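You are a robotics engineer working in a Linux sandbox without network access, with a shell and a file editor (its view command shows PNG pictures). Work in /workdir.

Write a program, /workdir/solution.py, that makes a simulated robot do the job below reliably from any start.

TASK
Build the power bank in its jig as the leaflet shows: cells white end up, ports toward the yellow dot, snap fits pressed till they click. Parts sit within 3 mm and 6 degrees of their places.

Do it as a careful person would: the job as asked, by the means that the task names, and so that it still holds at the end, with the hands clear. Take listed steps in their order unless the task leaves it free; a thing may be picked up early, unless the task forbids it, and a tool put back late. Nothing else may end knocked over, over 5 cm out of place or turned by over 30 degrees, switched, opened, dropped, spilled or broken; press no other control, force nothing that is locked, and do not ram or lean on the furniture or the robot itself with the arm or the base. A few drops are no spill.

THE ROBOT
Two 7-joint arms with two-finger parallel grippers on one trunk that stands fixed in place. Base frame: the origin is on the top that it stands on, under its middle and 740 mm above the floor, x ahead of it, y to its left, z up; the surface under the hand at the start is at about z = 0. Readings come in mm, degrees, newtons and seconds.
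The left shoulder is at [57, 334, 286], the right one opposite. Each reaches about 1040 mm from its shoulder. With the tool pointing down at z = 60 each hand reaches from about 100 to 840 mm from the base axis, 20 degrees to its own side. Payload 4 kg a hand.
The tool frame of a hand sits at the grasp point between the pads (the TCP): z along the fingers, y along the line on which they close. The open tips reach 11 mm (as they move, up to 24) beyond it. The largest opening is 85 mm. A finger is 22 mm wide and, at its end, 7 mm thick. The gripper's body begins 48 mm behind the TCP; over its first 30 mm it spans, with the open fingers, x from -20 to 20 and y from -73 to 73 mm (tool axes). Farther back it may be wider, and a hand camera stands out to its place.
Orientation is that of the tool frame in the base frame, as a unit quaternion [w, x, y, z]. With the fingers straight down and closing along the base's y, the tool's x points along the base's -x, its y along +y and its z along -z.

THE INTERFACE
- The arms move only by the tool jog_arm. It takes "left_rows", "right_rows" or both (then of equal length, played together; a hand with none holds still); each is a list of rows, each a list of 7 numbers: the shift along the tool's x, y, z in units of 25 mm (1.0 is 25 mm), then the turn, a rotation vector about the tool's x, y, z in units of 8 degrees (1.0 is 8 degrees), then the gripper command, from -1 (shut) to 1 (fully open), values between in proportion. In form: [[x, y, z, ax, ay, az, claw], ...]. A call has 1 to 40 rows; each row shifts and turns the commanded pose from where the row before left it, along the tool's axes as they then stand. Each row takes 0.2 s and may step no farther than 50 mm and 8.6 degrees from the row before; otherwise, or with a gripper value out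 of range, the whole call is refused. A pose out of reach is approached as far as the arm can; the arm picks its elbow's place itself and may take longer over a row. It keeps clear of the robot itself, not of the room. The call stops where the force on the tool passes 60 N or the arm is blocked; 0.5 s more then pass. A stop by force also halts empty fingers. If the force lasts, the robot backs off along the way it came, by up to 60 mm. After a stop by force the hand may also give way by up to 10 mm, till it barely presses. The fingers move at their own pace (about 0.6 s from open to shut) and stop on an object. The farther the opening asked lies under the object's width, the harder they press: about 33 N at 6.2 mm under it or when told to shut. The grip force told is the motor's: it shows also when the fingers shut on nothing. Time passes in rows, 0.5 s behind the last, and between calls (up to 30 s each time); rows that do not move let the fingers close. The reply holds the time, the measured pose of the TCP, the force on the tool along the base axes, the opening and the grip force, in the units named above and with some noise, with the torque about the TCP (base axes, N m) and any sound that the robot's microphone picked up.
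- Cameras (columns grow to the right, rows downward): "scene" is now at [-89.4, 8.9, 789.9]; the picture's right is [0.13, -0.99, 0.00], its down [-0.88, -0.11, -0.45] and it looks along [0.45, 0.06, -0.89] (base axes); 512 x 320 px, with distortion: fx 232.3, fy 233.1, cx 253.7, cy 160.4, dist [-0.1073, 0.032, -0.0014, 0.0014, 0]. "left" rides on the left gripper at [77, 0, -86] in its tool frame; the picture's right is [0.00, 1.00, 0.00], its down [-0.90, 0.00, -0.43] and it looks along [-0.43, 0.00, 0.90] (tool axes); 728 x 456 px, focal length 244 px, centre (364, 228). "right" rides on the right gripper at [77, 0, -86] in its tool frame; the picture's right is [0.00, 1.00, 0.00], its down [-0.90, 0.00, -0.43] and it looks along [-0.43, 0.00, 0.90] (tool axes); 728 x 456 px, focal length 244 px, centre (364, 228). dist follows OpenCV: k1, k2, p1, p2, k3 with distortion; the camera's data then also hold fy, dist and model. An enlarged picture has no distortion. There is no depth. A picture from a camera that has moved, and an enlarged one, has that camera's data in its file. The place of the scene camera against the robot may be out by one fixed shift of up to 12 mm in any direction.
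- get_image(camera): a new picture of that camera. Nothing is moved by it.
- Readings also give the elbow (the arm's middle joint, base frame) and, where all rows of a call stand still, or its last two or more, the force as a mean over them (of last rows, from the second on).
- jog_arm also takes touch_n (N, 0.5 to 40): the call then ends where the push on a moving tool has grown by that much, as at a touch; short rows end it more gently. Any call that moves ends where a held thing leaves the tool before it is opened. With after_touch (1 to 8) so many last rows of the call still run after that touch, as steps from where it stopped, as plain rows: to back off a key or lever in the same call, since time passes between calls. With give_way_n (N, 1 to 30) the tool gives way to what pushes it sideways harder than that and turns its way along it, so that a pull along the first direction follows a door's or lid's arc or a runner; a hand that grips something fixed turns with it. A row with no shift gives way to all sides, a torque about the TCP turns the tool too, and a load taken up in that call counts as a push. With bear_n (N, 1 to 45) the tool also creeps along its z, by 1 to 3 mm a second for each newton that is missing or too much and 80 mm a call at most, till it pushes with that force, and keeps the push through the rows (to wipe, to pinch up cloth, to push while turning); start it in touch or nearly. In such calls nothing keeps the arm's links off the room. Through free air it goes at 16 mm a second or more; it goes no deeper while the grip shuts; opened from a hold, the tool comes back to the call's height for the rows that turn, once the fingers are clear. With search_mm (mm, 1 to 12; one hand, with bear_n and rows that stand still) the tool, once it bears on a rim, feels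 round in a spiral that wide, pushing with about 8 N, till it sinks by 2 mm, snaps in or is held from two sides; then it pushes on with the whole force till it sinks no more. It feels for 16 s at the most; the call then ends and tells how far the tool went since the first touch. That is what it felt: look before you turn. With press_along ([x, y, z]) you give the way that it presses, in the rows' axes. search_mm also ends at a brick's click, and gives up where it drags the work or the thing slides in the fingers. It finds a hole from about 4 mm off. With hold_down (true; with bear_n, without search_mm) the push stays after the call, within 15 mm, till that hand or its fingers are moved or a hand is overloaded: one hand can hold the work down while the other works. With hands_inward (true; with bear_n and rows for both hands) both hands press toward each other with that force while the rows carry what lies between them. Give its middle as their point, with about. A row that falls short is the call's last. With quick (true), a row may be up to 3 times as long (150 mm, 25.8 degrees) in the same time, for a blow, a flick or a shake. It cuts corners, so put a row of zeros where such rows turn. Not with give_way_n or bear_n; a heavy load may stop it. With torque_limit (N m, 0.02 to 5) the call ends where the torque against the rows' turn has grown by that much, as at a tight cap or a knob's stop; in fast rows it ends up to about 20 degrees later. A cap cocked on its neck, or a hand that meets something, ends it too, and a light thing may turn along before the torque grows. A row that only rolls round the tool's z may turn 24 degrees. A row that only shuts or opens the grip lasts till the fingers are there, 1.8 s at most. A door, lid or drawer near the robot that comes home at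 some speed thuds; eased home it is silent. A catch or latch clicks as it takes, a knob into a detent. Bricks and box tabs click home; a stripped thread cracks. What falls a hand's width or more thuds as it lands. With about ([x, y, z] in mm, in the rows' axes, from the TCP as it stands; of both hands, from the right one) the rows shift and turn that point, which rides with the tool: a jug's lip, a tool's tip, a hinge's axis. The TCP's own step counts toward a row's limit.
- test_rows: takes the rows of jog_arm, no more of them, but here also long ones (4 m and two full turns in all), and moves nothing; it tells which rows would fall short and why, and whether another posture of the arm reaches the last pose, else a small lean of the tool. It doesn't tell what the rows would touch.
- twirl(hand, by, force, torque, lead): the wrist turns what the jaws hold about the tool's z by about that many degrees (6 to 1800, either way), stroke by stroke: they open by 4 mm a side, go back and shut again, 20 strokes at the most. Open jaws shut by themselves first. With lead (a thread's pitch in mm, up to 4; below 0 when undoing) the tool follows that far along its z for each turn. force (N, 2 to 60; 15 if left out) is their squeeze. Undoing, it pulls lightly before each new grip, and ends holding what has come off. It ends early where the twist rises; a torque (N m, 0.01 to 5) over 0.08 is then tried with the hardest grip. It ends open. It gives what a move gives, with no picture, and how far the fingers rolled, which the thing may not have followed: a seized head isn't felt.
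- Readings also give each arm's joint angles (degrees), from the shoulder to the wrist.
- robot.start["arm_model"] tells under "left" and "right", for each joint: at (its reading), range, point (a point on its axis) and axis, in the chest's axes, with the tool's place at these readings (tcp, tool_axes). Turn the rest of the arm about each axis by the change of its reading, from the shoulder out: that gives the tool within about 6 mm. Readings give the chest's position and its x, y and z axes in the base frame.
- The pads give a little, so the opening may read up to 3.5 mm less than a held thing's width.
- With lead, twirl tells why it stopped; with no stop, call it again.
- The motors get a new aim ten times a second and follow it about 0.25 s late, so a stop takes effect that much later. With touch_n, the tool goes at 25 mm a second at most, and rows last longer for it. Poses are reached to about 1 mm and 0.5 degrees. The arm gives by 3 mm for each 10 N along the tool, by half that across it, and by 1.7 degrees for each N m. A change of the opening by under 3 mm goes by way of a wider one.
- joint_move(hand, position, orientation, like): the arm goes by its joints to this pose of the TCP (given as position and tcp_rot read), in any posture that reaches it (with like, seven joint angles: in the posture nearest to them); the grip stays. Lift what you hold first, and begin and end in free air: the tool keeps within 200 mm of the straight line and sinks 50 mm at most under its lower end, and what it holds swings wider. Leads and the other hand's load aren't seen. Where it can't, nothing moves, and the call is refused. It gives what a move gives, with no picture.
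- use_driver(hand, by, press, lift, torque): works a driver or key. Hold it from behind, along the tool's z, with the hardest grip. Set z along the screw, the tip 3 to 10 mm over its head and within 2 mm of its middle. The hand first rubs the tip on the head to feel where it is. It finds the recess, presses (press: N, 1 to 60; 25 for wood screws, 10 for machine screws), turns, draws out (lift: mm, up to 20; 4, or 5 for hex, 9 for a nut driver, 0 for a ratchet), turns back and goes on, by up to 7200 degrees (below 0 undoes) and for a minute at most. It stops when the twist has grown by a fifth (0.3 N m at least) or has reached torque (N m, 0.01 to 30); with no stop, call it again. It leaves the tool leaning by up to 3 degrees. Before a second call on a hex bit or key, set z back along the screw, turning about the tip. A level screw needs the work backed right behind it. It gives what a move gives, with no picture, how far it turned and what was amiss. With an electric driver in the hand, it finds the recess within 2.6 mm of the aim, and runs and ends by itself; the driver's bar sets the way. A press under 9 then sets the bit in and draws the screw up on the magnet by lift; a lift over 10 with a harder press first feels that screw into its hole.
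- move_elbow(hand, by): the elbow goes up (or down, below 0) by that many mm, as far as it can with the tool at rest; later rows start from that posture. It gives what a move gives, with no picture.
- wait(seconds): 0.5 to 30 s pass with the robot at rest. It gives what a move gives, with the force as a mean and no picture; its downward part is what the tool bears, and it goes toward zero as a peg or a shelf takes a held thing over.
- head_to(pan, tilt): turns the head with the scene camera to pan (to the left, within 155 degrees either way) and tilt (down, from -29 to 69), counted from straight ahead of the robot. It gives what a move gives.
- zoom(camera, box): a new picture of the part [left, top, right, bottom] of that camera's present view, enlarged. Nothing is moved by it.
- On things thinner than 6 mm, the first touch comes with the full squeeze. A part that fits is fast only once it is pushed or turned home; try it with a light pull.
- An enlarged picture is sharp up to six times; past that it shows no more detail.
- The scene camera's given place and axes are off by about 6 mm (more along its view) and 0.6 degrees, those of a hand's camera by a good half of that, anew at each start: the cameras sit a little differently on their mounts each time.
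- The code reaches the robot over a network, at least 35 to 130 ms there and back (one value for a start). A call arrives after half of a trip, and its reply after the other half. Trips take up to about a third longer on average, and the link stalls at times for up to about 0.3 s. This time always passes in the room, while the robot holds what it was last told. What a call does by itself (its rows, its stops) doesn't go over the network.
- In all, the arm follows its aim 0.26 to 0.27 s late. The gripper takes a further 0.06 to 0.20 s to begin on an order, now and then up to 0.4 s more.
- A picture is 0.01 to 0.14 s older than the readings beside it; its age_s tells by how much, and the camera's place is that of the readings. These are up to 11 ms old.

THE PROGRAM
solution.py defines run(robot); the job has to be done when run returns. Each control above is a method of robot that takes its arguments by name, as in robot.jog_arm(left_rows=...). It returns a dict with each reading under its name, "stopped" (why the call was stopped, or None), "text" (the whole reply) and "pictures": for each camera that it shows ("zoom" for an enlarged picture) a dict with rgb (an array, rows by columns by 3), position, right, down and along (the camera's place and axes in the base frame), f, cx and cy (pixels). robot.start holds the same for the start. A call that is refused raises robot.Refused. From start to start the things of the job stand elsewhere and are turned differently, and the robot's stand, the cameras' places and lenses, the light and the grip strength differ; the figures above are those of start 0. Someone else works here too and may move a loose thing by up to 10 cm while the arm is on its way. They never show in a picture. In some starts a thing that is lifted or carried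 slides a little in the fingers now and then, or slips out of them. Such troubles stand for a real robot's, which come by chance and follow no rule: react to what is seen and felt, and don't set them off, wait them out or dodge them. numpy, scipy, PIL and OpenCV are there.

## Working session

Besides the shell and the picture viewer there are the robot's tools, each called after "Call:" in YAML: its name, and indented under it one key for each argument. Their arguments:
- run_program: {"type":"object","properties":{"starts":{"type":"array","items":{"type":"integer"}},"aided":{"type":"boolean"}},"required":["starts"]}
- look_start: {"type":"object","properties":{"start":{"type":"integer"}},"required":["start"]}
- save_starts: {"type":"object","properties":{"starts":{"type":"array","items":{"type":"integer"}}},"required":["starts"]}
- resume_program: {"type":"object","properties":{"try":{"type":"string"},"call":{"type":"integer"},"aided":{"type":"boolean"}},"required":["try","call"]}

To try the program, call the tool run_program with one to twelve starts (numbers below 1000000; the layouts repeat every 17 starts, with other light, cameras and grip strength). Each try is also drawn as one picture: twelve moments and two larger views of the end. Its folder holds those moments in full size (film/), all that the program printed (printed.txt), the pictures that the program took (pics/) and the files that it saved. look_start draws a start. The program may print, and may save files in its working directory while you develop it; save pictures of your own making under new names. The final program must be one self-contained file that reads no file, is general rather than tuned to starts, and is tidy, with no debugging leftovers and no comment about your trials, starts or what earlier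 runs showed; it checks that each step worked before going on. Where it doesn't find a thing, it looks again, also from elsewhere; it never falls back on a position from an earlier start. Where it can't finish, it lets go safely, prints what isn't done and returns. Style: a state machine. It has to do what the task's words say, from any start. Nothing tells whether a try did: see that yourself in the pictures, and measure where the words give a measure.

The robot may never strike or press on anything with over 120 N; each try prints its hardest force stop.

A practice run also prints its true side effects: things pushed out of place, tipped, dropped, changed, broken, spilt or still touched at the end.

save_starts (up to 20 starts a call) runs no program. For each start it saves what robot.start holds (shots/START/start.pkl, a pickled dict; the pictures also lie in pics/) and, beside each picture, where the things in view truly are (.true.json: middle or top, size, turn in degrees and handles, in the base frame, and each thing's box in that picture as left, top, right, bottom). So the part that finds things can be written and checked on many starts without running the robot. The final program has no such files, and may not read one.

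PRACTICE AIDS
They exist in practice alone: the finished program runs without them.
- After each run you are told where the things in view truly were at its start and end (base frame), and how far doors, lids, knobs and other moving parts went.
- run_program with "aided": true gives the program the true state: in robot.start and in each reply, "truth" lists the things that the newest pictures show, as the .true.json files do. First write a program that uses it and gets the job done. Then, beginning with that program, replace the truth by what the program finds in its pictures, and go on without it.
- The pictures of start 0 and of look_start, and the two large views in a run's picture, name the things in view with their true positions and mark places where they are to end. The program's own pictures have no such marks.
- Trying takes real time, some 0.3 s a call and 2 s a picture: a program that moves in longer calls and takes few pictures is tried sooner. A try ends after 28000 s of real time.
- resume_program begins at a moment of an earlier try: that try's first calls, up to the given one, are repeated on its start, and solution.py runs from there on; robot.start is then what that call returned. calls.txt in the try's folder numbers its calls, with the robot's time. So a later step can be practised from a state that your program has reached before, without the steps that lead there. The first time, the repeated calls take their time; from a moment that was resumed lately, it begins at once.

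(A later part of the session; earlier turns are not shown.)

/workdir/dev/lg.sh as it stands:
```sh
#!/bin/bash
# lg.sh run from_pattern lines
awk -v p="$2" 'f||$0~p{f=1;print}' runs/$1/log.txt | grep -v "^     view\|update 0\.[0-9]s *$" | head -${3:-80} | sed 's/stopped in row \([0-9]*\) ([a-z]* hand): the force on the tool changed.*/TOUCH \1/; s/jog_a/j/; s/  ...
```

Call:
run_program:
  starts: [137,138,139,140,141,142,143,144,145,146,147,148]

```text
start 137: the program ran to its end; ended at 922 s after 658 calls; force stops 0; side effects: none; picture: runs/037_start137/film.png
truly, at the start (base frame, mm): purple cell middle [253.0, 265.0, 33.0], turned -141.0 degrees; purple cell middle [552.0, 283.0, 33.0], turned -66.0 degrees; purple cell middle [460.0, 272.0, 37.0], turned 16.0 degrees; purple cell middle [308.0, 126.0, 33.0], turned 11.0 degrees; purple cell middle [460.0, 206.0, 37.0], turned 122.0 degrees; purple cell middle [434.0, 23.0, 33.0], turned -67.0 degrees; red cell holder middle [342.0, 217.0, 9.0], turned 85.0 degrees; white bottom cap middle [149.0, 133.0, 7.0], turned -28.0 degrees; black cell holder middle [421.0, 401.0, 13.0], turned 13.0 degrees; charge board middle [225.0, 21.0, 7.0], turned -15.0 degrees; torch reflector middle [275.0, -46.0, 6.0], turned -59.0 degrees; teal sleeve middle [498.0, -255.0, 46.0], turned 169.0 degrees; white top cap middle [185.0, -113.0, 5.0], turned 20.0 degrees; orange button middle [187.0, -54.0, 5.0], turned -87.0 degrees; yellow torch lens middle [365.0, -375.0, 5.0], turned 25.0 degrees; dust stopper middle [329.0, 9.0, 7.0], turned 44.0 degrees
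truly, at the end (base frame, mm): purple cell middle [380.0, 61.0, 60.0], turned -66.0 degrees; purple cell middle [380.0, -1.0, 60.0], turned -29.0 degrees; purple cell middle [380.0, 40.0, 60.0], turned -12.0 degrees; purple cell middle [380.0, 20.0, 60.0], turned 77.0 degrees; purple cell middle [380.0, -21.0, 60.0], turned -104.0 degrees; red cell holder middle [380.0, 30.0, 92.0], turned 90.0 degrees; white bottom cap middle [380.0, 30.0, 19.0], turned -90.0 degrees; black cell holder middle [380.0, 30.0, 35.0], turned -90.0 degrees; charge board middle [380.0, 30.0, 104.0], turned -90.0 degrees; teal sleeve middle [380.0, 30.0, 65.0], turned -90.0 degrees; white top cap middle [380.0, 30.0, 113.0], turned -90.0 degrees; dust stopper middle [380.0, 50.0, 119.0], turned 90.0 degrees; dust stopper middle [380.0, 72.0, 119.0], turned -90.0 degrees; board holder leaflet middle [429.0, 850.0, 133.0], turned -90.0 degrees; jaw block middle [190.0, 667.0, 9.0], turned -84.0 degrees
The power bank is built.

start 138: the program ran to its end; ended at 1044 s after 754 calls; force stops 0; side effects: none; picture: runs/037_start138/film.png
truly, at the start (base frame, mm): purple cell middle [479.0, 370.0, 33.0], turned -18.0 degrees; purple cell middle [153.0, 346.0, 33.0], turned 128.0 degrees; purple cell middle [505.0, 331.0, 33.0], turned -26.0 degrees; purple cell middle [410.0, 289.0, 37.0], turned 69.0 degrees; purple cell middle [277.0, 250.0, 33.0], turned 50.0 degrees; purple cell middle [270.0, 47.0, 33.0], turned 61.0 degrees; red cell holder middle [236.0, 424.0, 9.0], turned -26.0 degrees; white bottom cap middle [149.0, 228.0, 7.0], turned 153.0 degrees; black cell holder middle [221.0, 112.0, 13.0], turned 17.0 degrees; charge board middle [316.0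, -179.0, 7.0], turned -106.0 degrees; teal sleeve middle [398.0, -128.0, 46.0], turned -111.0 degrees; white top cap middle [332.0, -305.0, 5.0], turned 134.0 degrees; yellow torch lens middle [451.0, -35.0, 5.0], turned 47.0 degrees; dust stopper middle [382.0, 13.0, 5.0], turned -100.0 degrees; power bank leaflet middle [584.0, 80.0, 133.0], turned -90.0 degrees
truly, at the end (base frame, mm): purple cell middle [330.0, 49.0, 60.0], turned -86.0 degrees; purple cell middle [330.0, 70.0, 60.0], turned -26.0 degrees; purple cell middle [330.0, 90.0, 60.0], turned 2.0 degrees; purple cell middle [330.0, 111.0, 60.0], turned 50.0 degrees; purple cell middle [330.0, 29.0, 60.0], turned 61.0 degrees; red cell holder middle [330.0, 80.0, 92.0], turned -90.0 degrees; white bottom cap middle [330.0, 80.0, 19.0], turned 90.0 degrees; black cell holder middle [330.0, 80.0, 35.0], turned 90.0 degrees; charge board middle [330.0, 80.0, 104.0], turned -90.0 degrees; teal sleeve middle [330.0, 80.0, 65.0], turned -90.0 degrees; white top cap middle [330.0, 80.0, 113.0], turned -90.0 degrees; yellow torch lens middle [330.0, 40.0, 118.0], turned 92.0 degrees; dust stopper middle [330.0, 122.0, 119.0], turned 90.0 degrees; dust stopper middle [330.0, 100.0, 119.0], turned -90.0 degrees; board holder leaflet middle [379.0, 900.0, 133.0], turned -90.0 degrees; jaw block middle [140.0, 717.0, 9.0], turned -84.0 degrees
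The power bank is built.

start 139: the program ran to its end; ended at 1106 s after 782 calls; force stops 0; side effects: none; picture: runs/037_start139/film.png
truly, at the start (base frame, mm): purple cell middle [578.0, 460.0, 33.0], turned 108.0 degrees; purple cell middle [460.0, 404.0, 37.0], turned -37.0 degrees; purple cell middle [460.0, 372.0, 37.0], turned 16.0 degrees; purple cell middle [460.0, 339.0, 37.0], turned 69.0 degrees; purple cell middle [109.0, 162.0, 33.0], turned -82.0 degrees; purple cell middle [315.0, 180.0, 33.0], turned 83.0 degrees; red cell holder middle [296.0, 444.0, 9.0], turned 118.0 degrees; white bottom cap middle [173.0, 220.0, 7.0], turned -80.0 degrees; black cell holder middle [474.0, 144.0, 13.0], turned 129.0 degrees; charge board middle [195.0, -55.0, 13.0], turned -164.0 degrees; torch reflector middle [462.0, 59.0, 6.0], turned 6.0 degrees; teal sleeve middle [196.0, 62.0, 46.0], turned -135.0 degrees; white top cap middle [339.0, -227.0, 5.0], turned 92.0 degrees; orange button middle [285.0, 144.0, 5.0], turned 165.0 degrees; yellow torch lens middle [405.0, -109.0, 5.0], turned -124.0 degrees; dust stopper middle [456.0, -2.0, 7.0], turned -83.0 degrees
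truly, at the end (base frame, mm): purple cell middle [380.0, 79.0, 60.0], turned 18.0 degrees; purple cell middle [380.0, 99.0, 60.0], turned -37.0 degrees; purple cell middle [380.0, 181.0, 60.0], turned -140.0 degrees; purple cell middle [380.0, 120.0, 60.0], turned 24.0 degrees; purple cell middle [380.0, 140.0, 60.0], turned 39.0 degrees; red cell holder middle [380.0, 130.0, 92.0], turned 90.0 degrees; black cell holder middle [380.0, 130.0, 35.0], turned 90.0 degrees; charge board middle [380.0, 130.0, 104.0], turned -90.0 degrees; torch reflector middle [380.0, 90.0, 104.0], turned -39.0 degrees; teal sleeve middle [380.0, 130.0, 65.0], turned -90.0 degrees; white top cap middle [380.0, 130.0, 113.0], turned -90.0 degrees; orange button middle [380.0, 122.0, 118.0], turned 155.0 degrees; yellow torch lens middle [380.0, 90.0, 118.0], turned -79.0 degrees; dust stopper middle [380.0, 172.0, 119.0], turned -90.0 degrees; dust stopper middle [380.0, 150.0, 119.0], turned -90.0 degrees; board holder leaflet middle [429.0, 950.0, 133.0], turned -90.0 degrees
TAKE: the fingers met something at the bottom cap
The bottom cap is not where it was seen.
INSERT: the bottom cap stops 4.0 mm short of its seat
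CARRY: the cell left the fingers
The fingers did not shut on the cell.
The torch reflector is not where it was seen.
DETOUR: joint_move was refused: it found no way there; nothing moved
DETOUR: joint_move was refused: it found no way there; nothing moved
The power bank is built.

start 140: the program ran to its end; ended at 821 s after 581 calls; force stops 0; side effects: none; picture: runs/037_start140/film.png
truly, at the start (base frame, mm): purple cell middle [529.0, 258.0, 33.0], turned -72.0 degrees; purple cell middle [519.0, 208.0, 33.0], turned -162.0 degrees; purple cell middle [396.0, 224.0, 33.0], turned -108.0 degrees; purple cell middle [339.0, 166.0, 33.0], turned -123.0 degrees; purple cell middle [416.0, 183.0, 33.0], turned -130.0 degrees; purple cell middle [433.0, -106.0, 33.0], turned -159.0 degrees; red cell holder middle [293.0, 46.0, 9.0], turned 177.0 degrees; white bottom cap middle [243.0, -46.0, 7.0], turned -24.0 degrees; black cell holder middle [407.0, 338.0, 13.0], turned -148.0 degrees; charge board middle [356.0, -272.0, 15.0], turned 143.0 degrees; torch reflector middle [422.0, -396.0, 6.0], turned 77.0 degrees; teal sleeve middle [462.0, -206.0, 46.0], turned -76.0 degrees; white top cap middle [366.0, -401.0, 5.0], turned -92.0 degrees; orange button middle [418.0, -357.0, 5.0], turned 115.0 degrees; dust stopper middle [561.0, -310.0, 7.0], turned -73.0 degrees; dust stopper middle [414.0, -469.0, 7.0], turned -118.0 degrees
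truly, at the end (base frame, mm): purple cell middle [380.0, -101.0, 61.0], turned -140.0 degrees; purple cell middle [380.0, -122.0, 61.0], turned 175.0 degrees; purple cell middle [380.0, -60.0, 61.0], turned -154.0 degrees; purple cell middle [380.0, -40.0, 61.0], turned -167.0 degrees; purple cell middle [380.0, -81.0, 61.0], turned -174.0 degrees; purple cell middle [380.0, -19.0, 61.0], turned 135.0 degrees; red cell holder middle [380.0, -70.0, 94.0], turned 90.0 degrees; white bottom cap middle [380.0, -70.0, 20.0], turned -90.0 degrees; black cell holder middle [380.0, -70.0, 36.0], turned 90.0 degrees; charge board middle [380.0, -70.0, 105.0], turned -90.0 degrees; torch reflector middle [380.0, -110.0, 106.0], turned 122.0 degrees; teal sleeve middle [380.0, -70.0, 66.0], turned -90.0 degrees; white top cap middle [380.0, -70.0, 116.0], turned -90.0 degrees; orange button middle [380.0, -78.0, 121.0], turned -178.0 degrees; dust stopper middle [380.0, -50.0, 122.0], turned 90.0 degrees; dust stopper middle [381.0, -28.0, 122.0], turned -90.0 degrees
The power bank is built.

start 141: the program ran to its end; ended at 852 s after 600 calls; force stops 0; side effects: none; picture: runs/037_start141/film.png
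truly, at the start (base frame, mm): purple cell middle [352.0, 363.0, 33.0], turned 35.0 degrees; purple cell middle [526.0, 332.0, 33.0], turned 125.0 degrees; purple cell middle [402.0, 310.0, 33.0], turned -12.0 degrees; purple cell middle [460.0, 239.0, 37.0], turned 69.0 degrees; purple cell middle [400.0, 207.0, 33.0], turned 174.0 degrees; purple cell middle [273.0, 17.0, 33.0], turned -14.0 degrees; red cell holder middle [211.0, 100.0, 9.0], turned -79.0 degrees; white bottom cap middle [139.0, 240.0, 7.0], turned -164.0 degrees; black cell holder middle [350.0, 170.0, 13.0], turned -180.0 degrees; charge board middle [108.0, 52.0, 7.0], turned 79.0 degrees; torch reflector middle [317.0, -187.0, 6.0], turned -176.0 degrees; teal sleeve middle [431.0, -163.0, 46.0], turned 18.0 degrees; white top cap middle [356.0, -329.0, 5.0], turned -169.0 degrees; orange button middle [236.0, -73.0, 5.0], turned -163.0 degrees; yellow torch lens middle [450.0, -12.0, 5.0], turned 141.0 degrees; dust stopper middle [494.0, 40.0, 7.0], turned 178.0 degrees
truly, at the end (base frame, mm): purple cell middle [380.0, 81.0, 60.0], turned -32.0 degrees; purple cell middle [380.0, 0.0, 60.0], turned 58.0 degrees; purple cell middle [380.0, 20.0, 60.0], turned -80.0 degrees; purple cell middle [380.0, 40.0, 60.0], turned 2.0 degrees; purple cell middle [380.0, 60.0, 60.0], turned 131.0 degrees; white bottom cap middle [380.0, 30.0, 19.0], turned -90.0 degrees; black cell holder middle [380.0, 30.0, 35.0], turned -90.0 degrees; charge board middle [380.0, 30.0, 104.0], turned -90.0 degrees; teal sleeve middle [380.0, 30.0, 65.0], turned 90.0 degrees; white top cap middle [380.0, 30.0, 113.0], turned -90.0 degrees; orange button middle [380.0, 22.0, 118.0], turned -141.0 degrees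; yellow torch lens middle [380.0, -10.0, 118.0], turned -83.0 degrees; dust stopper middle [380.0, 50.0, 119.0], turned -91.0 degrees; dust stopper middle [380.0, 72.0, 119.0], turned -90.0 degrees; board holder leaflet middle [429.0, 850.0, 133.0], turned -90.0 degrees; jaw block middle [190.0, 667.0, 9.0], turned -84.0 degrees
The power bank is built.

start 142: the program ran to its end; ended at 848 s after 599 calls; force stops 0; side effects: none; picture: runs/037_start142/film.png
truly, at the start (base frame, mm): purple cell middle [612.0, 265.0, 33.0], turned -42.0 degrees; purple cell middle [368.0, 117.0, 33.0], turned 15.0 degrees; purple cell middle [544.0, 188.0, 33.0], turned 27.0 degrees; purple cell middle [232.0, 61.0, 33.0], turned 152.0 degrees; purple cell middle [279.0, 33.0, 33.0], turned 158.0 degrees; purple cell middle [377.0, -244.0, 33.0], turned -51.0 degrees; red cell holder middle [232.0, 158.0, 9.0], turned -165.0 degrees; white bottom cap middle [177.0, -21.0, 7.0], turned 0.0 degrees; black cell holder middle [493.0, -54.0, 13.0], turned -101.0 degrees; charge board middle [382.0, -432.0, 7.0], turned -90.0 degrees; teal sleeve middle [487.0, -327.0, 46.0], turned 83.0 degrees; white top cap middle [332.0, -427.0, 5.0], turned 103.0 degrees; orange button middle [315.0, 18.0, 5.0], turned 54.0 degrees; yellow torch lens middle [506.0, -224.0, 5.0], turned -113.0 degrees; dust stopper middle [337.0, -162.0, 7.0], turned -163.0 degrees; dust stopper middle [429.0, -437.0, 7.0], turned 81.0 degrees
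truly, at the end (base frame, mm): purple cell middle [380.0, -39.0, 60.0], turned -110.0 degrees; purple cell middle [380.0, -19.0, 60.0], turned -29.0 degrees; purple cell middle [380.0, -60.0, 60.0], turned 4.0 degrees; purple cell middle [380.0, -121.0, 60.0], turned 135.0 degrees; purple cell middle [380.0, -80.0, 60.0], turned -6.0 degrees; red cell holder middle [380.0, -70.0, 92.0], turned -90.0 degrees; white bottom cap middle [380.0, -70.0, 19.0], turned 90.0 degrees; black cell holder middle [380.0, -70.0, 35.0], turned -90.0 degrees; charge board middle [380.0, -70.0, 104.0], turned -90.0 degrees; teal sleeve middle [380.0, -70.0, 65.0], turned 90.0 degrees; white top cap middle [380.0, -70.0, 113.0], turned -90.0 degrees; orange button middle [380.0, -78.0, 118.0], turned 144.0 degrees; yellow torch lens middle [380.0, -110.0, 118.0], turned 179.0 degrees; dust stopper middle [380.0, -28.0, 119.0], turned -90.0 degrees; dust stopper middle [380.0, -50.0, 119.0], turned 90.0 degrees; board holder leaflet middle [429.0, 750.0, 133.0], turned -90.0 degrees
The power bank is built.

start 143: the program ran to its end; ended at 862 s after 583 calls; force stops 0; side effects: none; picture: runs/037_start143/film.png
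truly, at the start (base frame, mm): purple cell middle [435.0, 290.0, 33.0], turned 176.0 degrees; purple cell middle [298.0, 242.0, 33.0], turned 72.0 degrees; purple cell middle [383.0, 136.0, 33.0], turned -162.0 degrees; purple cell middle [460.0, 139.0, 37.0], turned 69.0 degrees; purple cell middle [295.0, 125.0, 33.0], turned -133.0 degrees; purple cell middle [432.0, -29.0, 33.0], turned 95.0 degrees; red cell holder middle [247.0, -16.0, 9.0], turned -22.0 degrees; white bottom cap middle [155.0, 163.0, 7.0], turned -61.0 degrees; black cell holder middle [222.0, -113.0, 13.0], turned -13.0 degrees; charge board middle [240.0, -292.0, 10.0], turned 1.0 degrees; teal sleeve middle [460.0, -173.0, 46.0], turned -96.0 degrees; white top cap middle [466.0, -340.0, 5.0], turned -153.0 degrees; orange button middle [382.0, -191.0, 5.0], turned 81.0 degrees; yellow torch lens middle [315.0, -380.0, 5.0], turned -177.0 degrees; dust stopper middle [203.0, -164.0, 7.0], turned -70.0 degrees; dust stopper middle [368.0, -248.0, 7.0], turned -93.0 degrees
truly, at the end (base frame, mm): purple cell middle [380.0, -101.0, 60.0], turned 108.0 degrees; purple cell middle [380.0, -19.0, 60.0], turned 27.0 degrees; purple cell middle [380.0, -80.0, 60.0], turned 153.0 degrees; purple cell middle [380.0, -60.0, 60.0], turned 24.0 degrees; purple cell middle [380.0, -39.0, 60.0], turned -156.0 degrees; purple cell middle [380.0, -121.0, 60.0], turned 72.0 degrees; red cell holder middle [380.0, -70.0, 92.0], turned -90.0 degrees; white bottom cap middle [380.0, -70.0, 19.0], turned -90.0 degrees; black cell holder middle [380.0, -70.0, 35.0], turned -90.0 degrees; charge board middle [380.0, -70.0, 104.0], turned -90.0 degrees; teal sleeve middle [380.0, -70.0, 65.0], turned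 -90.0 degrees; white top cap middle [380.0, -70.0, 113.0], turned -90.0 degrees; orange button middle [380.0, -78.0, 118.0], turned 126.0 degrees; dust stopper middle [380.0, -50.0, 119.0], turned -90.0 degrees; dust stopper middle [380.0, -28.0, 119.0], turned -90.0 degrees; board holder leaflet middle [429.0, 750.0, 133.0], turned -90.0 degrees
The power bank is built.

start 144: the program ran to its end; ended at 927 s after 671 calls; force stops 0; side effects: none; picture: runs/037_start144/film.png
truly, at the start (base frame, mm): purple cell middle [297.0, 327.0, 33.0], turned -171.0 degrees; purple cell middle [390.0, 246.0, 33.0], turned -102.0 degrees; purple cell middle [207.0, 217.0, 33.0], turned -171.0 degrees; purple cell middle [390.0, 147.0, 33.0], turned -159.0 degrees; purple cell middle [460.0, 156.0, 37.0], turned 122.0 degrees; purple cell middle [262.0, 82.0, 33.0], turned 27.0 degrees; red cell holder middle [558.0, 346.0, 9.0], turned -33.0 degrees; white bottom cap middle [299.0, 191.0, 7.0], turned 78.0 degrees; black cell holder middle [125.0, -37.0, 13.0], turned 63.0 degrees; charge board middle [172.0, -253.0, 7.0], turned -130.0 degrees; torch reflector middle [327.0, 86.0, 6.0], turned 171.0 degrees; teal sleeve middle [447.0, -80.0, 46.0], turned -102.0 degrees; white top cap middle [528.0, -359.0, 5.0], turned 153.0 degrees; orange button middle [419.0, -225.0, 5.0], turned -54.0 degrees; yellow torch lens middle [422.0, 25.0, 5.0], turned 36.0 degrees; power bank leaflet middle [604.0, -40.0, 133.0], turned -92.0 degrees
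truly, at the end (base frame, mm): purple cell middle [379.0, 11.0, 60.0], turned -82.0 degrees; purple cell middle [380.0, -10.0, 60.0], turned -147.0 degrees; purple cell middle [380.0, -51.0, 60.0], turned -137.0 degrees; purple cell middle [380.0, -31.0, 60.0], turned 77.0 degrees; purple cell middle [380.0, -71.0, 60.0], turned 26.0 degrees; red cell holder middle [380.0, -20.0, 92.0], turned -90.0 degrees; white bottom cap middle [380.0, -20.0, 19.0], turned 90.0 degrees; charge board middle [380.0, -20.0, 104.0], turned -90.0 degrees; torch reflector middle [380.0, -60.0, 104.0], turned 103.0 degrees; teal sleeve middle [380.0, -20.0, 65.0], turned -90.0 degrees; white top cap middle [380.0, -20.0, 113.0], turned -90.0 degrees; orange button middle [380.0, -28.0, 118.0], turned -10.0 degrees; yellow torch lens middle [380.0, -60.0, 118.0], turned 119.0 degrees; dust stopper middle [380.0, 0.0, 119.0], turned 90.0 degrees; dust stopper middle [380.0, 22.0, 119.0], turned -90.0 degrees; board holder leaflet middle [429.0, 800.0, 133.0], turned -90.0 degrees
DETOUR: stopped in row 1 (right hand): the held thing left the tool; the commanded pose is now the measured one
The power bank is built.

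start 145: the program ran to its end; ended at 925 s after 651 calls; force stops 0; side effects: none; picture: runs/037_start145/film.png
truly, at the start (base frame, mm): purple cell middle [520.0, 515.0, 33.0], turned 120.0 degrees; purple cell middle [401.0, 495.0, 33.0], turned -109.0 degrees; purple cell middle [323.0, 362.0, 33.0], turned 62.0 degrees; purple cell middle [460.0, 439.0, 37.0], turned 69.0 degrees; purple cell middle [320.0, 276.0, 33.0], turned -1.0 degrees; purple cell middle [311.0, 203.0, 33.0], turned 140.0 degrees; red cell holder middle [294.0, 602.0, 9.0], turned 134.0 degrees; white bottom cap middle [251.0, 373.0, 7.0], turned -109.0 degrees; black cell holder middle [456.0, 223.0, 13.0], turned -70.0 degrees; charge board middle [288.0, -178.0, 7.0], turned 80.0 degrees; torch reflector middle [333.0, -47.0, 6.0], turned -100.0 degrees; teal sleeve middle [430.0, 79.0, 46.0], turned -11.0 degrees; white top cap middle [169.0, 165.0, 5.0], turned -113.0 degrees; yellow torch lens middle [276.0, -89.0, 5.0], turned -136.0 degrees; dust stopper middle [461.0, 24.0, 7.0], turned -137.0 degrees; dust stopper middle [252.0, 199.0, 7.0], turned 26.0 degrees
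truly, at the end (base frame, mm): purple cell middle [380.0, 179.0, 60.0], turned 30.0 degrees; purple cell middle [380.0, 199.0, 60.0], turned 162.0 degrees; purple cell middle [380.0, 260.0, 60.0], turned -6.0 degrees; purple cell middle [380.0, 220.0, 60.0], turned -21.0 degrees; purple cell middle [380.0, 282.0, 60.0], turned -68.0 degrees; purple cell middle [380.0, 240.0, 60.0], turned 95.0 degrees; red cell holder middle [380.0, 230.0, 92.0], turned 90.0 degrees; white bottom cap middle [380.0, 230.0, 19.0], turned -90.0 degrees; black cell holder middle [380.0, 230.0, 35.0], turned -90.0 degrees; charge board middle [380.0, 230.0, 104.0], turned -90.0 degrees; teal sleeve middle [380.0, 230.0, 65.0], turned -90.0 degrees; white top cap middle [380.0, 230.0, 115.0], turned -90.0 degrees; orange button middle [380.0, 222.0, 120.0], turned 129.0 degrees; yellow torch lens middle [380.0, 190.0, 120.0], turned -135.0 degrees; dust stopper middle [380.0, 272.0, 121.0], turned -90.0 degrees; dust stopper middle [380.0, 250.0, 121.0], turned 90.0 degrees
CARRY: stopped (right hand): the held thing left the tool; the commanded pose is now the measured one
The torch reflector is not where it was seen.
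The power bank is built.

start 146: the program ran to its end; ended at 1106 s after 751 calls; force stops 0; side effects: none; picture: runs/037_start146/film.png
truly, at the start (base frame, mm): purple cell middle [445.0, 245.0, 33.0], turned -130.0 degrees; purple cell middle [348.0, 35.0, 33.0], turned 136.0 degrees; purple cell middle [400.0, -27.0, 33.0], turned -146.0 degrees; purple cell middle [406.0, 44.0, 33.0], turned -80.0 degrees; purple cell middle [434.0, -204.0, 33.0], turned 137.0 degrees; purple cell middle [484.0, -215.0, 33.0], turned 21.0 degrees; red cell holder middle [216.0, 21.0, 9.0], turned 91.0 degrees; white bottom cap middle [162.0, -151.0, 7.0], turned -96.0 degrees; black cell holder middle [295.0, 219.0, 13.0], turned 96.0 degrees; charge board middle [356.0, -353.0, 7.0], turned -96.0 degrees; torch reflector middle [221.0, -294.0, 6.0], turned 52.0 degrees; teal sleeve middle [523.0, -459.0, 46.0], turned -57.0 degrees; white top cap middle [370.0, -534.0, 5.0], turned 86.0 degrees; orange button middle [487.0, -134.0, 5.0], turned -80.0 degrees; yellow torch lens middle [270.0, -277.0, 5.0], turned -5.0 degrees; dust stopper middle [209.0, -190.0, 7.0], turned 111.0 degrees
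truly, at the end (base frame, mm): purple cell middle [380.0, -160.0, 60.0], turned 162.0 degrees; purple cell middle [380.0, -180.0, 60.0], turned 114.0 degrees; purple cell middle [380.0, -200.0, 60.0], turned -168.0 degrees; purple cell middle [380.0, -221.0, 60.0], turned -125.0 degrees; purple cell middle [380.0, -119.0, 60.0], turned -133.0 degrees; purple cell middle [380.0, -139.0, 60.0], turned 89.0 degrees; red cell holder middle [380.0, -170.0, 92.0], turned 90.0 degrees; black cell holder middle [380.0, -170.0, 35.0], turned 90.0 degrees; charge board middle [380.0, -170.0, 104.0], turned -90.0 degrees; torch reflector middle [380.0, -210.0, 104.0], turned 141.0 degrees; teal sleeve middle [380.0, -170.0, 65.0], turned 90.0 degrees; white top cap middle [380.0, -170.0, 115.0], turned -90.0 degrees; orange button middle [380.0, -178.0, 120.0], turned -34.0 degrees; yellow torch lens middle [380.0, -210.0, 120.0], turned -6.0 degrees; dust stopper middle [380.0, -128.0, 121.0], turned 90.0 degrees; dust stopper middle [380.0, -150.0, 121.0], turned 90.0 degrees
CARRY: stopped (left hand): the held thing left the tool; the commanded pose is now the measured one
The power bank is built.

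start 147: the program ran to its end; ended at 819 s after 571 calls; force stops 0; side effects: none; picture: runs/037_start147/film.png
truly, at the start (base frame, mm): purple cell middle [374.0, 226.0, 33.0], turned 106.0 degrees; purple cell middle [375.0, 64.0, 33.0], turned 118.0 degrees; purple cell middle [585.0, 84.0, 33.0], turned -146.0 degrees; purple cell middle [510.0, 28.0, 33.0], turned -102.0 degrees; purple cell middle [460.0, 6.0, 37.0], turned 122.0 degrees; purple cell middle [407.0, -320.0, 33.0], turned -170.0 degrees; red cell holder middle [231.0, -168.0, 9.0], turned 55.0 degrees; white bottom cap middle [459.0, -214.0, 7.0], turned -82.0 degrees; black cell holder middle [183.0, 78.0, 13.0], turned 136.0 degrees; charge board middle [368.0, -500.0, 7.0], turned 107.0 degrees; torch reflector middle [471.0, -312.0, 6.0], turned -150.0 degrees; teal sleeve middle [478.0, -423.0, 46.0], turned -93.0 degrees; orange button middle [284.0, -537.0, 5.0], turned -56.0 degrees; yellow torch lens middle [285.0, -268.0, 5.0], turned 64.0 degrees; dust stopper middle [316.0, -393.0, 7.0], turned -49.0 degrees; dust stopper middle [272.0, -451.0, 7.0], turned -169.0 degrees
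truly, at the end (base frame, mm): purple cell middle [380.0, -119.0, 60.0], turned 61.0 degrees; purple cell middle [380.0, -221.0, 60.0], turned 140.0 degrees; purple cell middle [380.0, -139.0, 60.0], turned -146.0 degrees; purple cell middle [380.0, -180.0, 60.0], turned 101.0 degrees; purple cell middle [380.0, -200.0, 60.0], turned 144.0 degrees; purple cell middle [380.0, -159.0, 60.0], turned -103.0 degrees; red cell holder middle [380.0, -170.0, 92.0], turned 90.0 degrees; white bottom cap middle [380.0, -170.0, 19.0], turned -90.0 degrees; black cell holder middle [380.0, -170.0, 35.0], turned 90.0 degrees; charge board middle [380.0, -170.0, 104.0], turned -90.0 degrees; torch reflector middle [380.0, -210.0, 104.0], turned -128.0 degrees; teal sleeve middle [380.0, -170.0, 65.0], turned -90.0 degrees; white top cap middle [380.0, -170.0, 115.0], turned -90.0 degrees; orange button middle [380.0, -178.0, 120.0], turned 56.0 degrees; yellow torch lens middle [380.0, -210.0, 120.0], turned 42.0 degrees; dust stopper middle [380.0, -128.0, 121.0], turned 90.0 degrees
The power bank is built.

start 148: the program ran to its end; ended at 1312 s after 800 calls; force stops 0; side effects: none; picture: runs/037_start148/film.png
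truly, at the start (base frame, mm): purple cell middle [360.0, 337.0, 37.0], turned -90.0 degrees; purple cell middle [441.0, 309.0, 33.0], turned 130.0 degrees; purple cell middle [360.0, 272.0, 37.0], turned 16.0 degrees; purple cell middle [360.0, 239.0, 37.0], turned 69.0 degrees; purple cell middle [360.0, 206.0, 37.0], turned 122.0 degrees; purple cell middle [193.0, 83.0, 33.0], turned -88.0 degrees; red cell holder middle [20.0, 172.0, 9.0], turned -101.0 degrees; white bottom cap middle [228.0, 293.0, 7.0], turned 107.0 degrees; black cell holder middle [142.0, 235.0, 13.0], turned 102.0 degrees; charge board middle [300.0, 32.0, 19.0], turned -2.0 degrees; teal sleeve middle [401.0, 33.0, 46.0], turned 97.0 degrees; white top cap middle [334.0, -150.0, 5.0], turned 0.0 degrees; dust stopper middle [322.0, -303.0, 7.0], turned 9.0 degrees; power bank leaflet middle [534.0, 30.0, 133.0], turned -90.0 degrees
truly, at the end (base frame, mm): purple cell middle [280.0, -1.0, 60.0], turned -157.0 degrees; purple cell middle [280.0, -21.0, 60.0], turned 63.0 degrees; purple cell middle [280.0, 40.0, 60.0], turned 16.0 degrees; purple cell middle [280.0, 60.0, 60.0], turned 69.0 degrees; purple cell middle [280.0, 81.0, 60.0], turned 77.0 degrees; purple cell middle [280.0, 20.0, 60.0], turned -88.0 degrees; red cell holder middle [280.0, 30.0, 92.0], turned -90.0 degrees; white bottom cap middle [280.0, 30.0, 19.0], turned 90.0 degrees; black cell holder middle [280.0, 30.0, 35.0], turned 90.0 degrees; charge board middle [280.0, 30.0, 104.0], turned -90.0 degrees; torch reflector middle [280.0, -10.0, 104.0], turned 16.0 degrees; teal sleeve middle [445.0, 32.0, 47.0], turned 90.0 degrees; white top cap middle [334.0, -150.0, 5.0], turned 0.0 degrees; orange button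 middle [176.0, 17.0, 5.0], turned -62.0 degrees; yellow torch lens middle [114.0, 8.0, 5.0], turned 29.0 degrees; dust stopper middle [322.0, -303.0, 7.0], turned 9.0 degrees
CARRY: stopped (right hand): the held thing left the tool; the commanded pose is now the measured one
Not built in: sleeve, top cap, torch lens, button, dust stopper, dust stopper.
```

```bash
cd /workdir; dev/lg.sh 037_start148 "^CHOOSE sleeve" 70 190; grep -n "sleeve \[" runs/037_start148/log.txt | cut -c1-150 | head -20; grep -v "^[0-9]* ok" /tmp/fallen9.txt; grep "\['" /tmp/fallen9.txt; wc -l /tmp/fallen9.txt
```

```text
CHOOSE sleeve@6 t=669
 #459 670.6 r j n=1 [280.9 -11.7 148.6] w 39.7 F [-0.5 0.4 -0.1] 
 #460 672.8 r joint n=0 [424.4 37.7 205.2] w 39.7 F [ 1.1 -0.1 -0.1] ('Q', [44, 34, -2, 78, 2, 69, 50])
 #461 673.8 r joint n=0 [443.4 40. 205.7] w 39.7 F [-0.2 0.1 -0.8] ('Q', [42, 35, -3, 77, 2, 68, 53])
 grasp right sleeve [399.1 33.8 46. ] yaw 97.5 s 0.79 tool [399.05 33.82 79.79] yaw -82 lean -0 open 40 w 28.0 detours 0 cost -4
EXAMINE sleeve@6 t=674
 #465 676.7 r j n=3 [398.3 33.3 157.2] w 39.7 F [ 0.2 -0.2 -0.3] 
 measure case 50 sleeve [399.1 33.8 46. ] yaw 97.5 s 0.79 -> sleeve [400.8 32.5 46. ] yaw 97.0 s 0.90 0.6s 
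CHOOSE sleeve@6 t=678
 grasp right sleeve [400.8 32.5 46. ] yaw 97.0 s 0.90 tool [400.82 32.49 79.79] yaw -83 lean -0 open 40 w 28.0 detours 0 cost -51
TAKE sleeve@6 t=678
 #468 679.6 r j n=1 [399.9 31.4 156.2] w 39.7 F [-0.5 -0.5 -0.7] 
 #469 680.6 r j n=2 [399.9 33.7 123.2] w 39.7 F [ 0.4 -0.2 -0.8] 
 #470 681.5 r joint n=0 [401.3 32.9 122.8] w 39.7 F [0.8 0.2 0.3] ('Q', [46, 36, -2, 91, 1, 52, 50])
 #471 685.2 r j n=15 {'t': 5} [400.9 31.7 79.1] w 39.7 F [ 1. -0.5 -0.1] 
 #472 686.4 r j n=2 [400.8 31.4 79. ] w 27.4 F [-0.1 0.3 -0.7] 
 #473 687.7 r j n=3 {'t': 8} [400.4 32.2 92.4] w 27.4 F [-0.3 -0.7 -1.5] 
CARRY sleeve@6 t=688
 #474 689.1 r j n=3 [399.2 31.1 206.7] w 0.0 F [-0.4 0.6 -0.3] 
 #475 690.0 r joint n=0 [398.9 31.1 206. ] w 0.0 F [-0.8 -0.3 0.1] stopped (right hand): the held thing left the tool; the commanded pose is now the measured one ('E', [216.0, -185.0, 647.0]
 PRINT CARRY: stopped (right hand): the held thing left the tool; the commanded pose is now the measured one
 #476 691.4 r j n=2 [398.9 31.1 206. ] w 36.7 F [-0.7 0.4 0.3] 
 #477 693.0 r j n=4 [398.5 30.4 246.2] w 36.7 F [-1. -0.4 0.4] 
SEARCH sleeve@6 t=693
 #478 694.1 r joint n=0 [400.3 16.7 246.1] w 36.7 F [ 0.1 -0.3 0.1] ('Q', [45, 27, -1, 83, 0, 70, 50])
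 #479 695.5 r joint n=0 [398.9 -39.3 208.9] w 36.7 F [-0.4 0.9 -0.5] ('Q', [41, 24, 1, 95, 0, 61, 50])
 #480 696.3 r j n=1 [398.1 -38.3 199.4] w 36.7 F [ 0.8 -0.3 0.7] 
 update 3.2s 
 + sleeve [423.5 49.3 46. ] yaw 88.5 s 0.54 
CHOOSE sleeve@6 t=697
 #483 702.0 r j n=1 [398.4 -38.2 202.7] w 40.1 F [0.1 0.4 0.6] 
 #484 703.9 r joint n=0 [468.5 48.5 205.2] w 40.1 F [0. 0.1 0.3] ('Q', [42, 38, -2, 71, 1, 71, 45])
 #486 704.9 r j n=1 [468.4 48.3 205.6] w 40.1 F [-0.6 -0.7 0. ] 
 grasp right sleeve [423.5 49.3 46. ] yaw 88.5 s 0.54 tool [423.5 49.32 79.79] yaw -92 lean -0 open 40 w 28.0 detours 0 cost 21
EXAMINE sleeve@6 t=705
 + sleeve [441.1 38.1 46. ] yaw 90.0 s 0.61 
 - sleeve [423.5 49.3 46. ] yaw 88.5 s 0.54
 #489 708.2 r j n=3 [424.5 48.6 156.6] w 40.1 F [-0.8 0.6 1.1] 
 measure case 53 sleeve [441.1 38.1 46. ] yaw 90.0 s 0.61 -> sleeve [456.1 30.2 13.9] yaw 90.0 tilt 90.0 lvl 0.0 s 0.51 1.0s 
CHOOSE sleeve@6 t=709
SEARCH sleeve@6 t=709
 #492 711.5 r j n=1 [423.3 48.8 165. ] w 40.1 F [0.3 0.7 0.7] 
 #493 713.7 r joint n=0 [234.5 -40. 199.9] w 40.1 F [-0.1 -0.2 -0.6] ('Q', [56, 12, -4, 115, 1, 53, 30])
CHOOSE sleeve@6 t=715
SEARCH sleeve@6 t=715
 #496 716.2 r j n=1 [234.3 -40. 201. ] w 40.1 F [-0.3 0.1 -0.5] 
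 #497 717.7 r joint n=0 [325. -40.1 200.3] w 40.1 F [ 0.3 -0.3 0.4] ('Q', [46, 18, -1, 106, 0, 56, 42])
 #498 718.5 r j n=1 [324.9 -40. 200.3] w 40.1 F [ 0.7 -1. 1. ] 
 update 1.2s 
CHOOSE sleeve@6 t=720
SEARCH sleeve@6 t=720
 #501 722.0 r j n=1 [324.4 -40. 209. ] w 40.1 F [-1.3 0.4 -0.3] 
 #502 727.4 r joint n=0 [329.6 26.7 309.6] w 40.1 F [-0.1 0.2 -0.7] ('Q', [54, 19, 1, 82, 0, 78, -46])
 #503 728.5 r joint n=0 [328.9 31.5 309.7] w 40.1 F [-0.2 1.4 -0.2] ('Q', [55, 20, 2, 82, -1, 78, -52])
 update 1.8s 
CHOOSE sleeve@6 t=730
SEARCH sleeve@6 t=730
 #506 740.5 r joint n=0 [ 250.6 -134.8 292.2] w 40.1 F [0.4 0.1 0.1] ('Q', [41, -3, -4, 113, 0, 70, 105])
 #507 741.4 r j n=1 [ 250.7 -134.8 289.9] w 40.1 F [ 0.4 -1.2 0.2] 
CHOOSE sleeve@6 t=742
SEARCH sleeve@6 t=742
 #510 743.8 r j n=1 [ 250.5 -135.1 295. ] w 40.1 F [ 0. -0.3 -0.5] 
 #511 746.4 r joint n=0 [ 520.5 -134.8 294.2] w 40.1 F [0.7 0.1 0. ] ('Q', [24, 27, 2, 74, -1, 80, 128])
 #512 747.2 r j n=1 [ 520.9 -134.9 289.6] w 40.1 F [ 0.4 -0.4 -0.3] 
CHOOSE sleeve@6 t=748
SEARCH sleeve@6 t=748
 #515 755.4 r joint n=0 [189.9 90.2 290.4] w 40.1 F [0.4 0. 0.6] ('Q', [74, 19, 2, 87, 0, 74, 18])
 #516 756.2 r j n=1 [190.1 90.1 290.3] w 40.1 F [ 0.8 0.5 -0.2] 
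CHOOSE sleeve@6 t=757
SEARCH sleeve@6 t=757
48:      + sleeve [399.1  33.8  46. ] yaw 97.5 tilt 0.0 lvl 0.0 s 0.79
610:   grasp right sleeve [399.1  33.8  46. ] yaw 97.5 tilt 0.0 lvl 0.0 s 0.79 tool [399.05  33.82  79.79] yaw -82 lean -0 open 40 w 28.0 detours 0 co
616:   measure case 50 sleeve [399.1  33.8  46. ] yaw 97.5 tilt 0.0 lvl 0.0 s 0.79 -> sleeve [400.8  32.5  46. ] yaw 97.0 tilt 0.0 lvl 0.0 s 0.90 0.6s
618:   grasp right sleeve [400.8  32.5  46. ] yaw 97.0 tilt 0.0 lvl 0.0 s 0.90 tool [400.82  32.49  79.79] yaw -83 lean -0 open 40 w 28.0 detours 0 co
638:      + sleeve [423.5  49.3  46. ] yaw 88.5 tilt 0.0 lvl 0.0 s 0.54  
643:   grasp right sleeve [423.5  49.3  46. ] yaw 88.5 tilt 0.0 lvl 0.0 s 0.54 tool [423.5   49.32  79.79] yaw -92 lean -0 open 40 w 28.0 detours 0 co
647:      + sleeve [441.1  38.1  46. ] yaw 90.0 tilt 0.0 lvl 0.0 s 0.61  
648:      - sleeve [423.5  49.3  46. ] yaw 88.5 tilt 0.0 lvl 0.0 s 0.54
651:   measure case 53 sleeve [441.1  38.1  46. ] yaw 90.0 tilt 0.0 lvl 0.0 s 0.61 -> sleeve [456.1  30.2  13.9] yaw 90.0 tilt 90.0 lvl 0.0 s 0.51 1.0
8 FAIL dust stopper [ 330. -113.    7.] yaw 43 tilt 180 t=218 cpu=52 ex 8 det 7 ho 0 se 0 tr 0 
26 FAIL top cap [313. 250.   5.] yaw -82 tilt 180 t=184 cpu=12 ex 1 det 0 ho 0 se 21 tr 0 
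57 FAIL cell [ 306. -104.    9.] yaw -89 tilt 90 t=167 cpu=12 ex 1 det 0 ho 0 se 21 tr 0 
7 ok torch lens [ 322. -300.    8.] yaw -43 tilt 90 t=92 cpu=6 ex 3 det 2 ho 0 se 0 tr 0 ['hand-mat']
10 ok torch reflector [ 272. -187.    7.] yaw -132 tilt 90 t=91 cpu=7 ex 3 det 2 ho 0 se 0 tr 0 ['hand-mat']
12 ok button [190.  27.   6.] yaw 175 tilt 90 t=102 cpu=6 ex 3 det 2 ho 0 se 0 tr 0 ['hand-mat']
14 ok button [ 353. -247.    6.] yaw -28 tilt 90 t=97 cpu=9 ex 3 det 2 ho 0 se 0 tr 0 ['hand-mat']
18 ok torch reflector [433.  -6.   7.] yaw -24 tilt 90 t=95 cpu=7 ex 3 det 2 ho 0 se 0 tr 0 ['hand-mat']
19 ok dust stopper [228. 102.   8.] yaw 158 tilt 90 t=112 cpu=12 ex 3 det 2 ho 0 se 0 tr 0 ['pole']
20 ok torch lens [431.  25.   8.] yaw 75 tilt 90 t=139 cpu=12 ex 4 det 3 ho 0 se 0 tr 0 ['hand-mat']
21 ok dust stopper [333. -40.   5.] yaw -156 tilt 90 t=75 cpu=4 ex 2 det 1 ho 0 se 0 tr 0 ['pole']
24 ok torch lens [ 323. -294.    8.] yaw 73 tilt 90 t=92 cpu=5 ex 3 det 2 ho 0 se 0 tr 0 ['hand-mat']
25 ok torch reflector [281. -49.   6.] yaw 74 tilt 180 t=111 cpu=8 ex 3 det 2 ho 0 se 0 tr 0 ['hand-mat']
27 ok torch lens [ 305. -222.    8.] yaw 2 tilt 90 t=88 cpu=6 ex 3 det 2 ho 0 se 0 tr 0 ['hand-mat']
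32 ok torch lens [286. -92.   8.] yaw 43 tilt 90 t=94 cpu=8 ex 3 det 2 ho 0 se 0 tr 0 ['hand-mat']
40 ok button [326. -58.   6.] yaw 40 tilt 90 t=110 cpu=21 ex 4 det 3 ho 0 se 0 tr 0 ['hand-mat']
48 ok button [ 371. -223.    6.] yaw 26 tilt 90 t=94 cpu=8 ex 3 det 2 ho 0 se 0 tr 0 ['hand-mat']
54 ok dust stopper [341. 235.   7.] yaw -58 tilt 180 t=138 cpu=10 ex 4 det 3 ho 0 se 0 tr 0 ['hand-mat']
56 ok torch lens [333. 135.   8.] yaw -70 tilt 90 t=165 cpu=11 ex 5 det 3 ho 0 se 0 tr 0 ['hand-mat']
59 ok torch reflector [347. 164.   7.] yaw -177 tilt 90 t=95 cpu=6 ex 3 det 2 ho 0 se 0 tr 0 ['hand-mat']
60 /tmp/fallen9.txt
```

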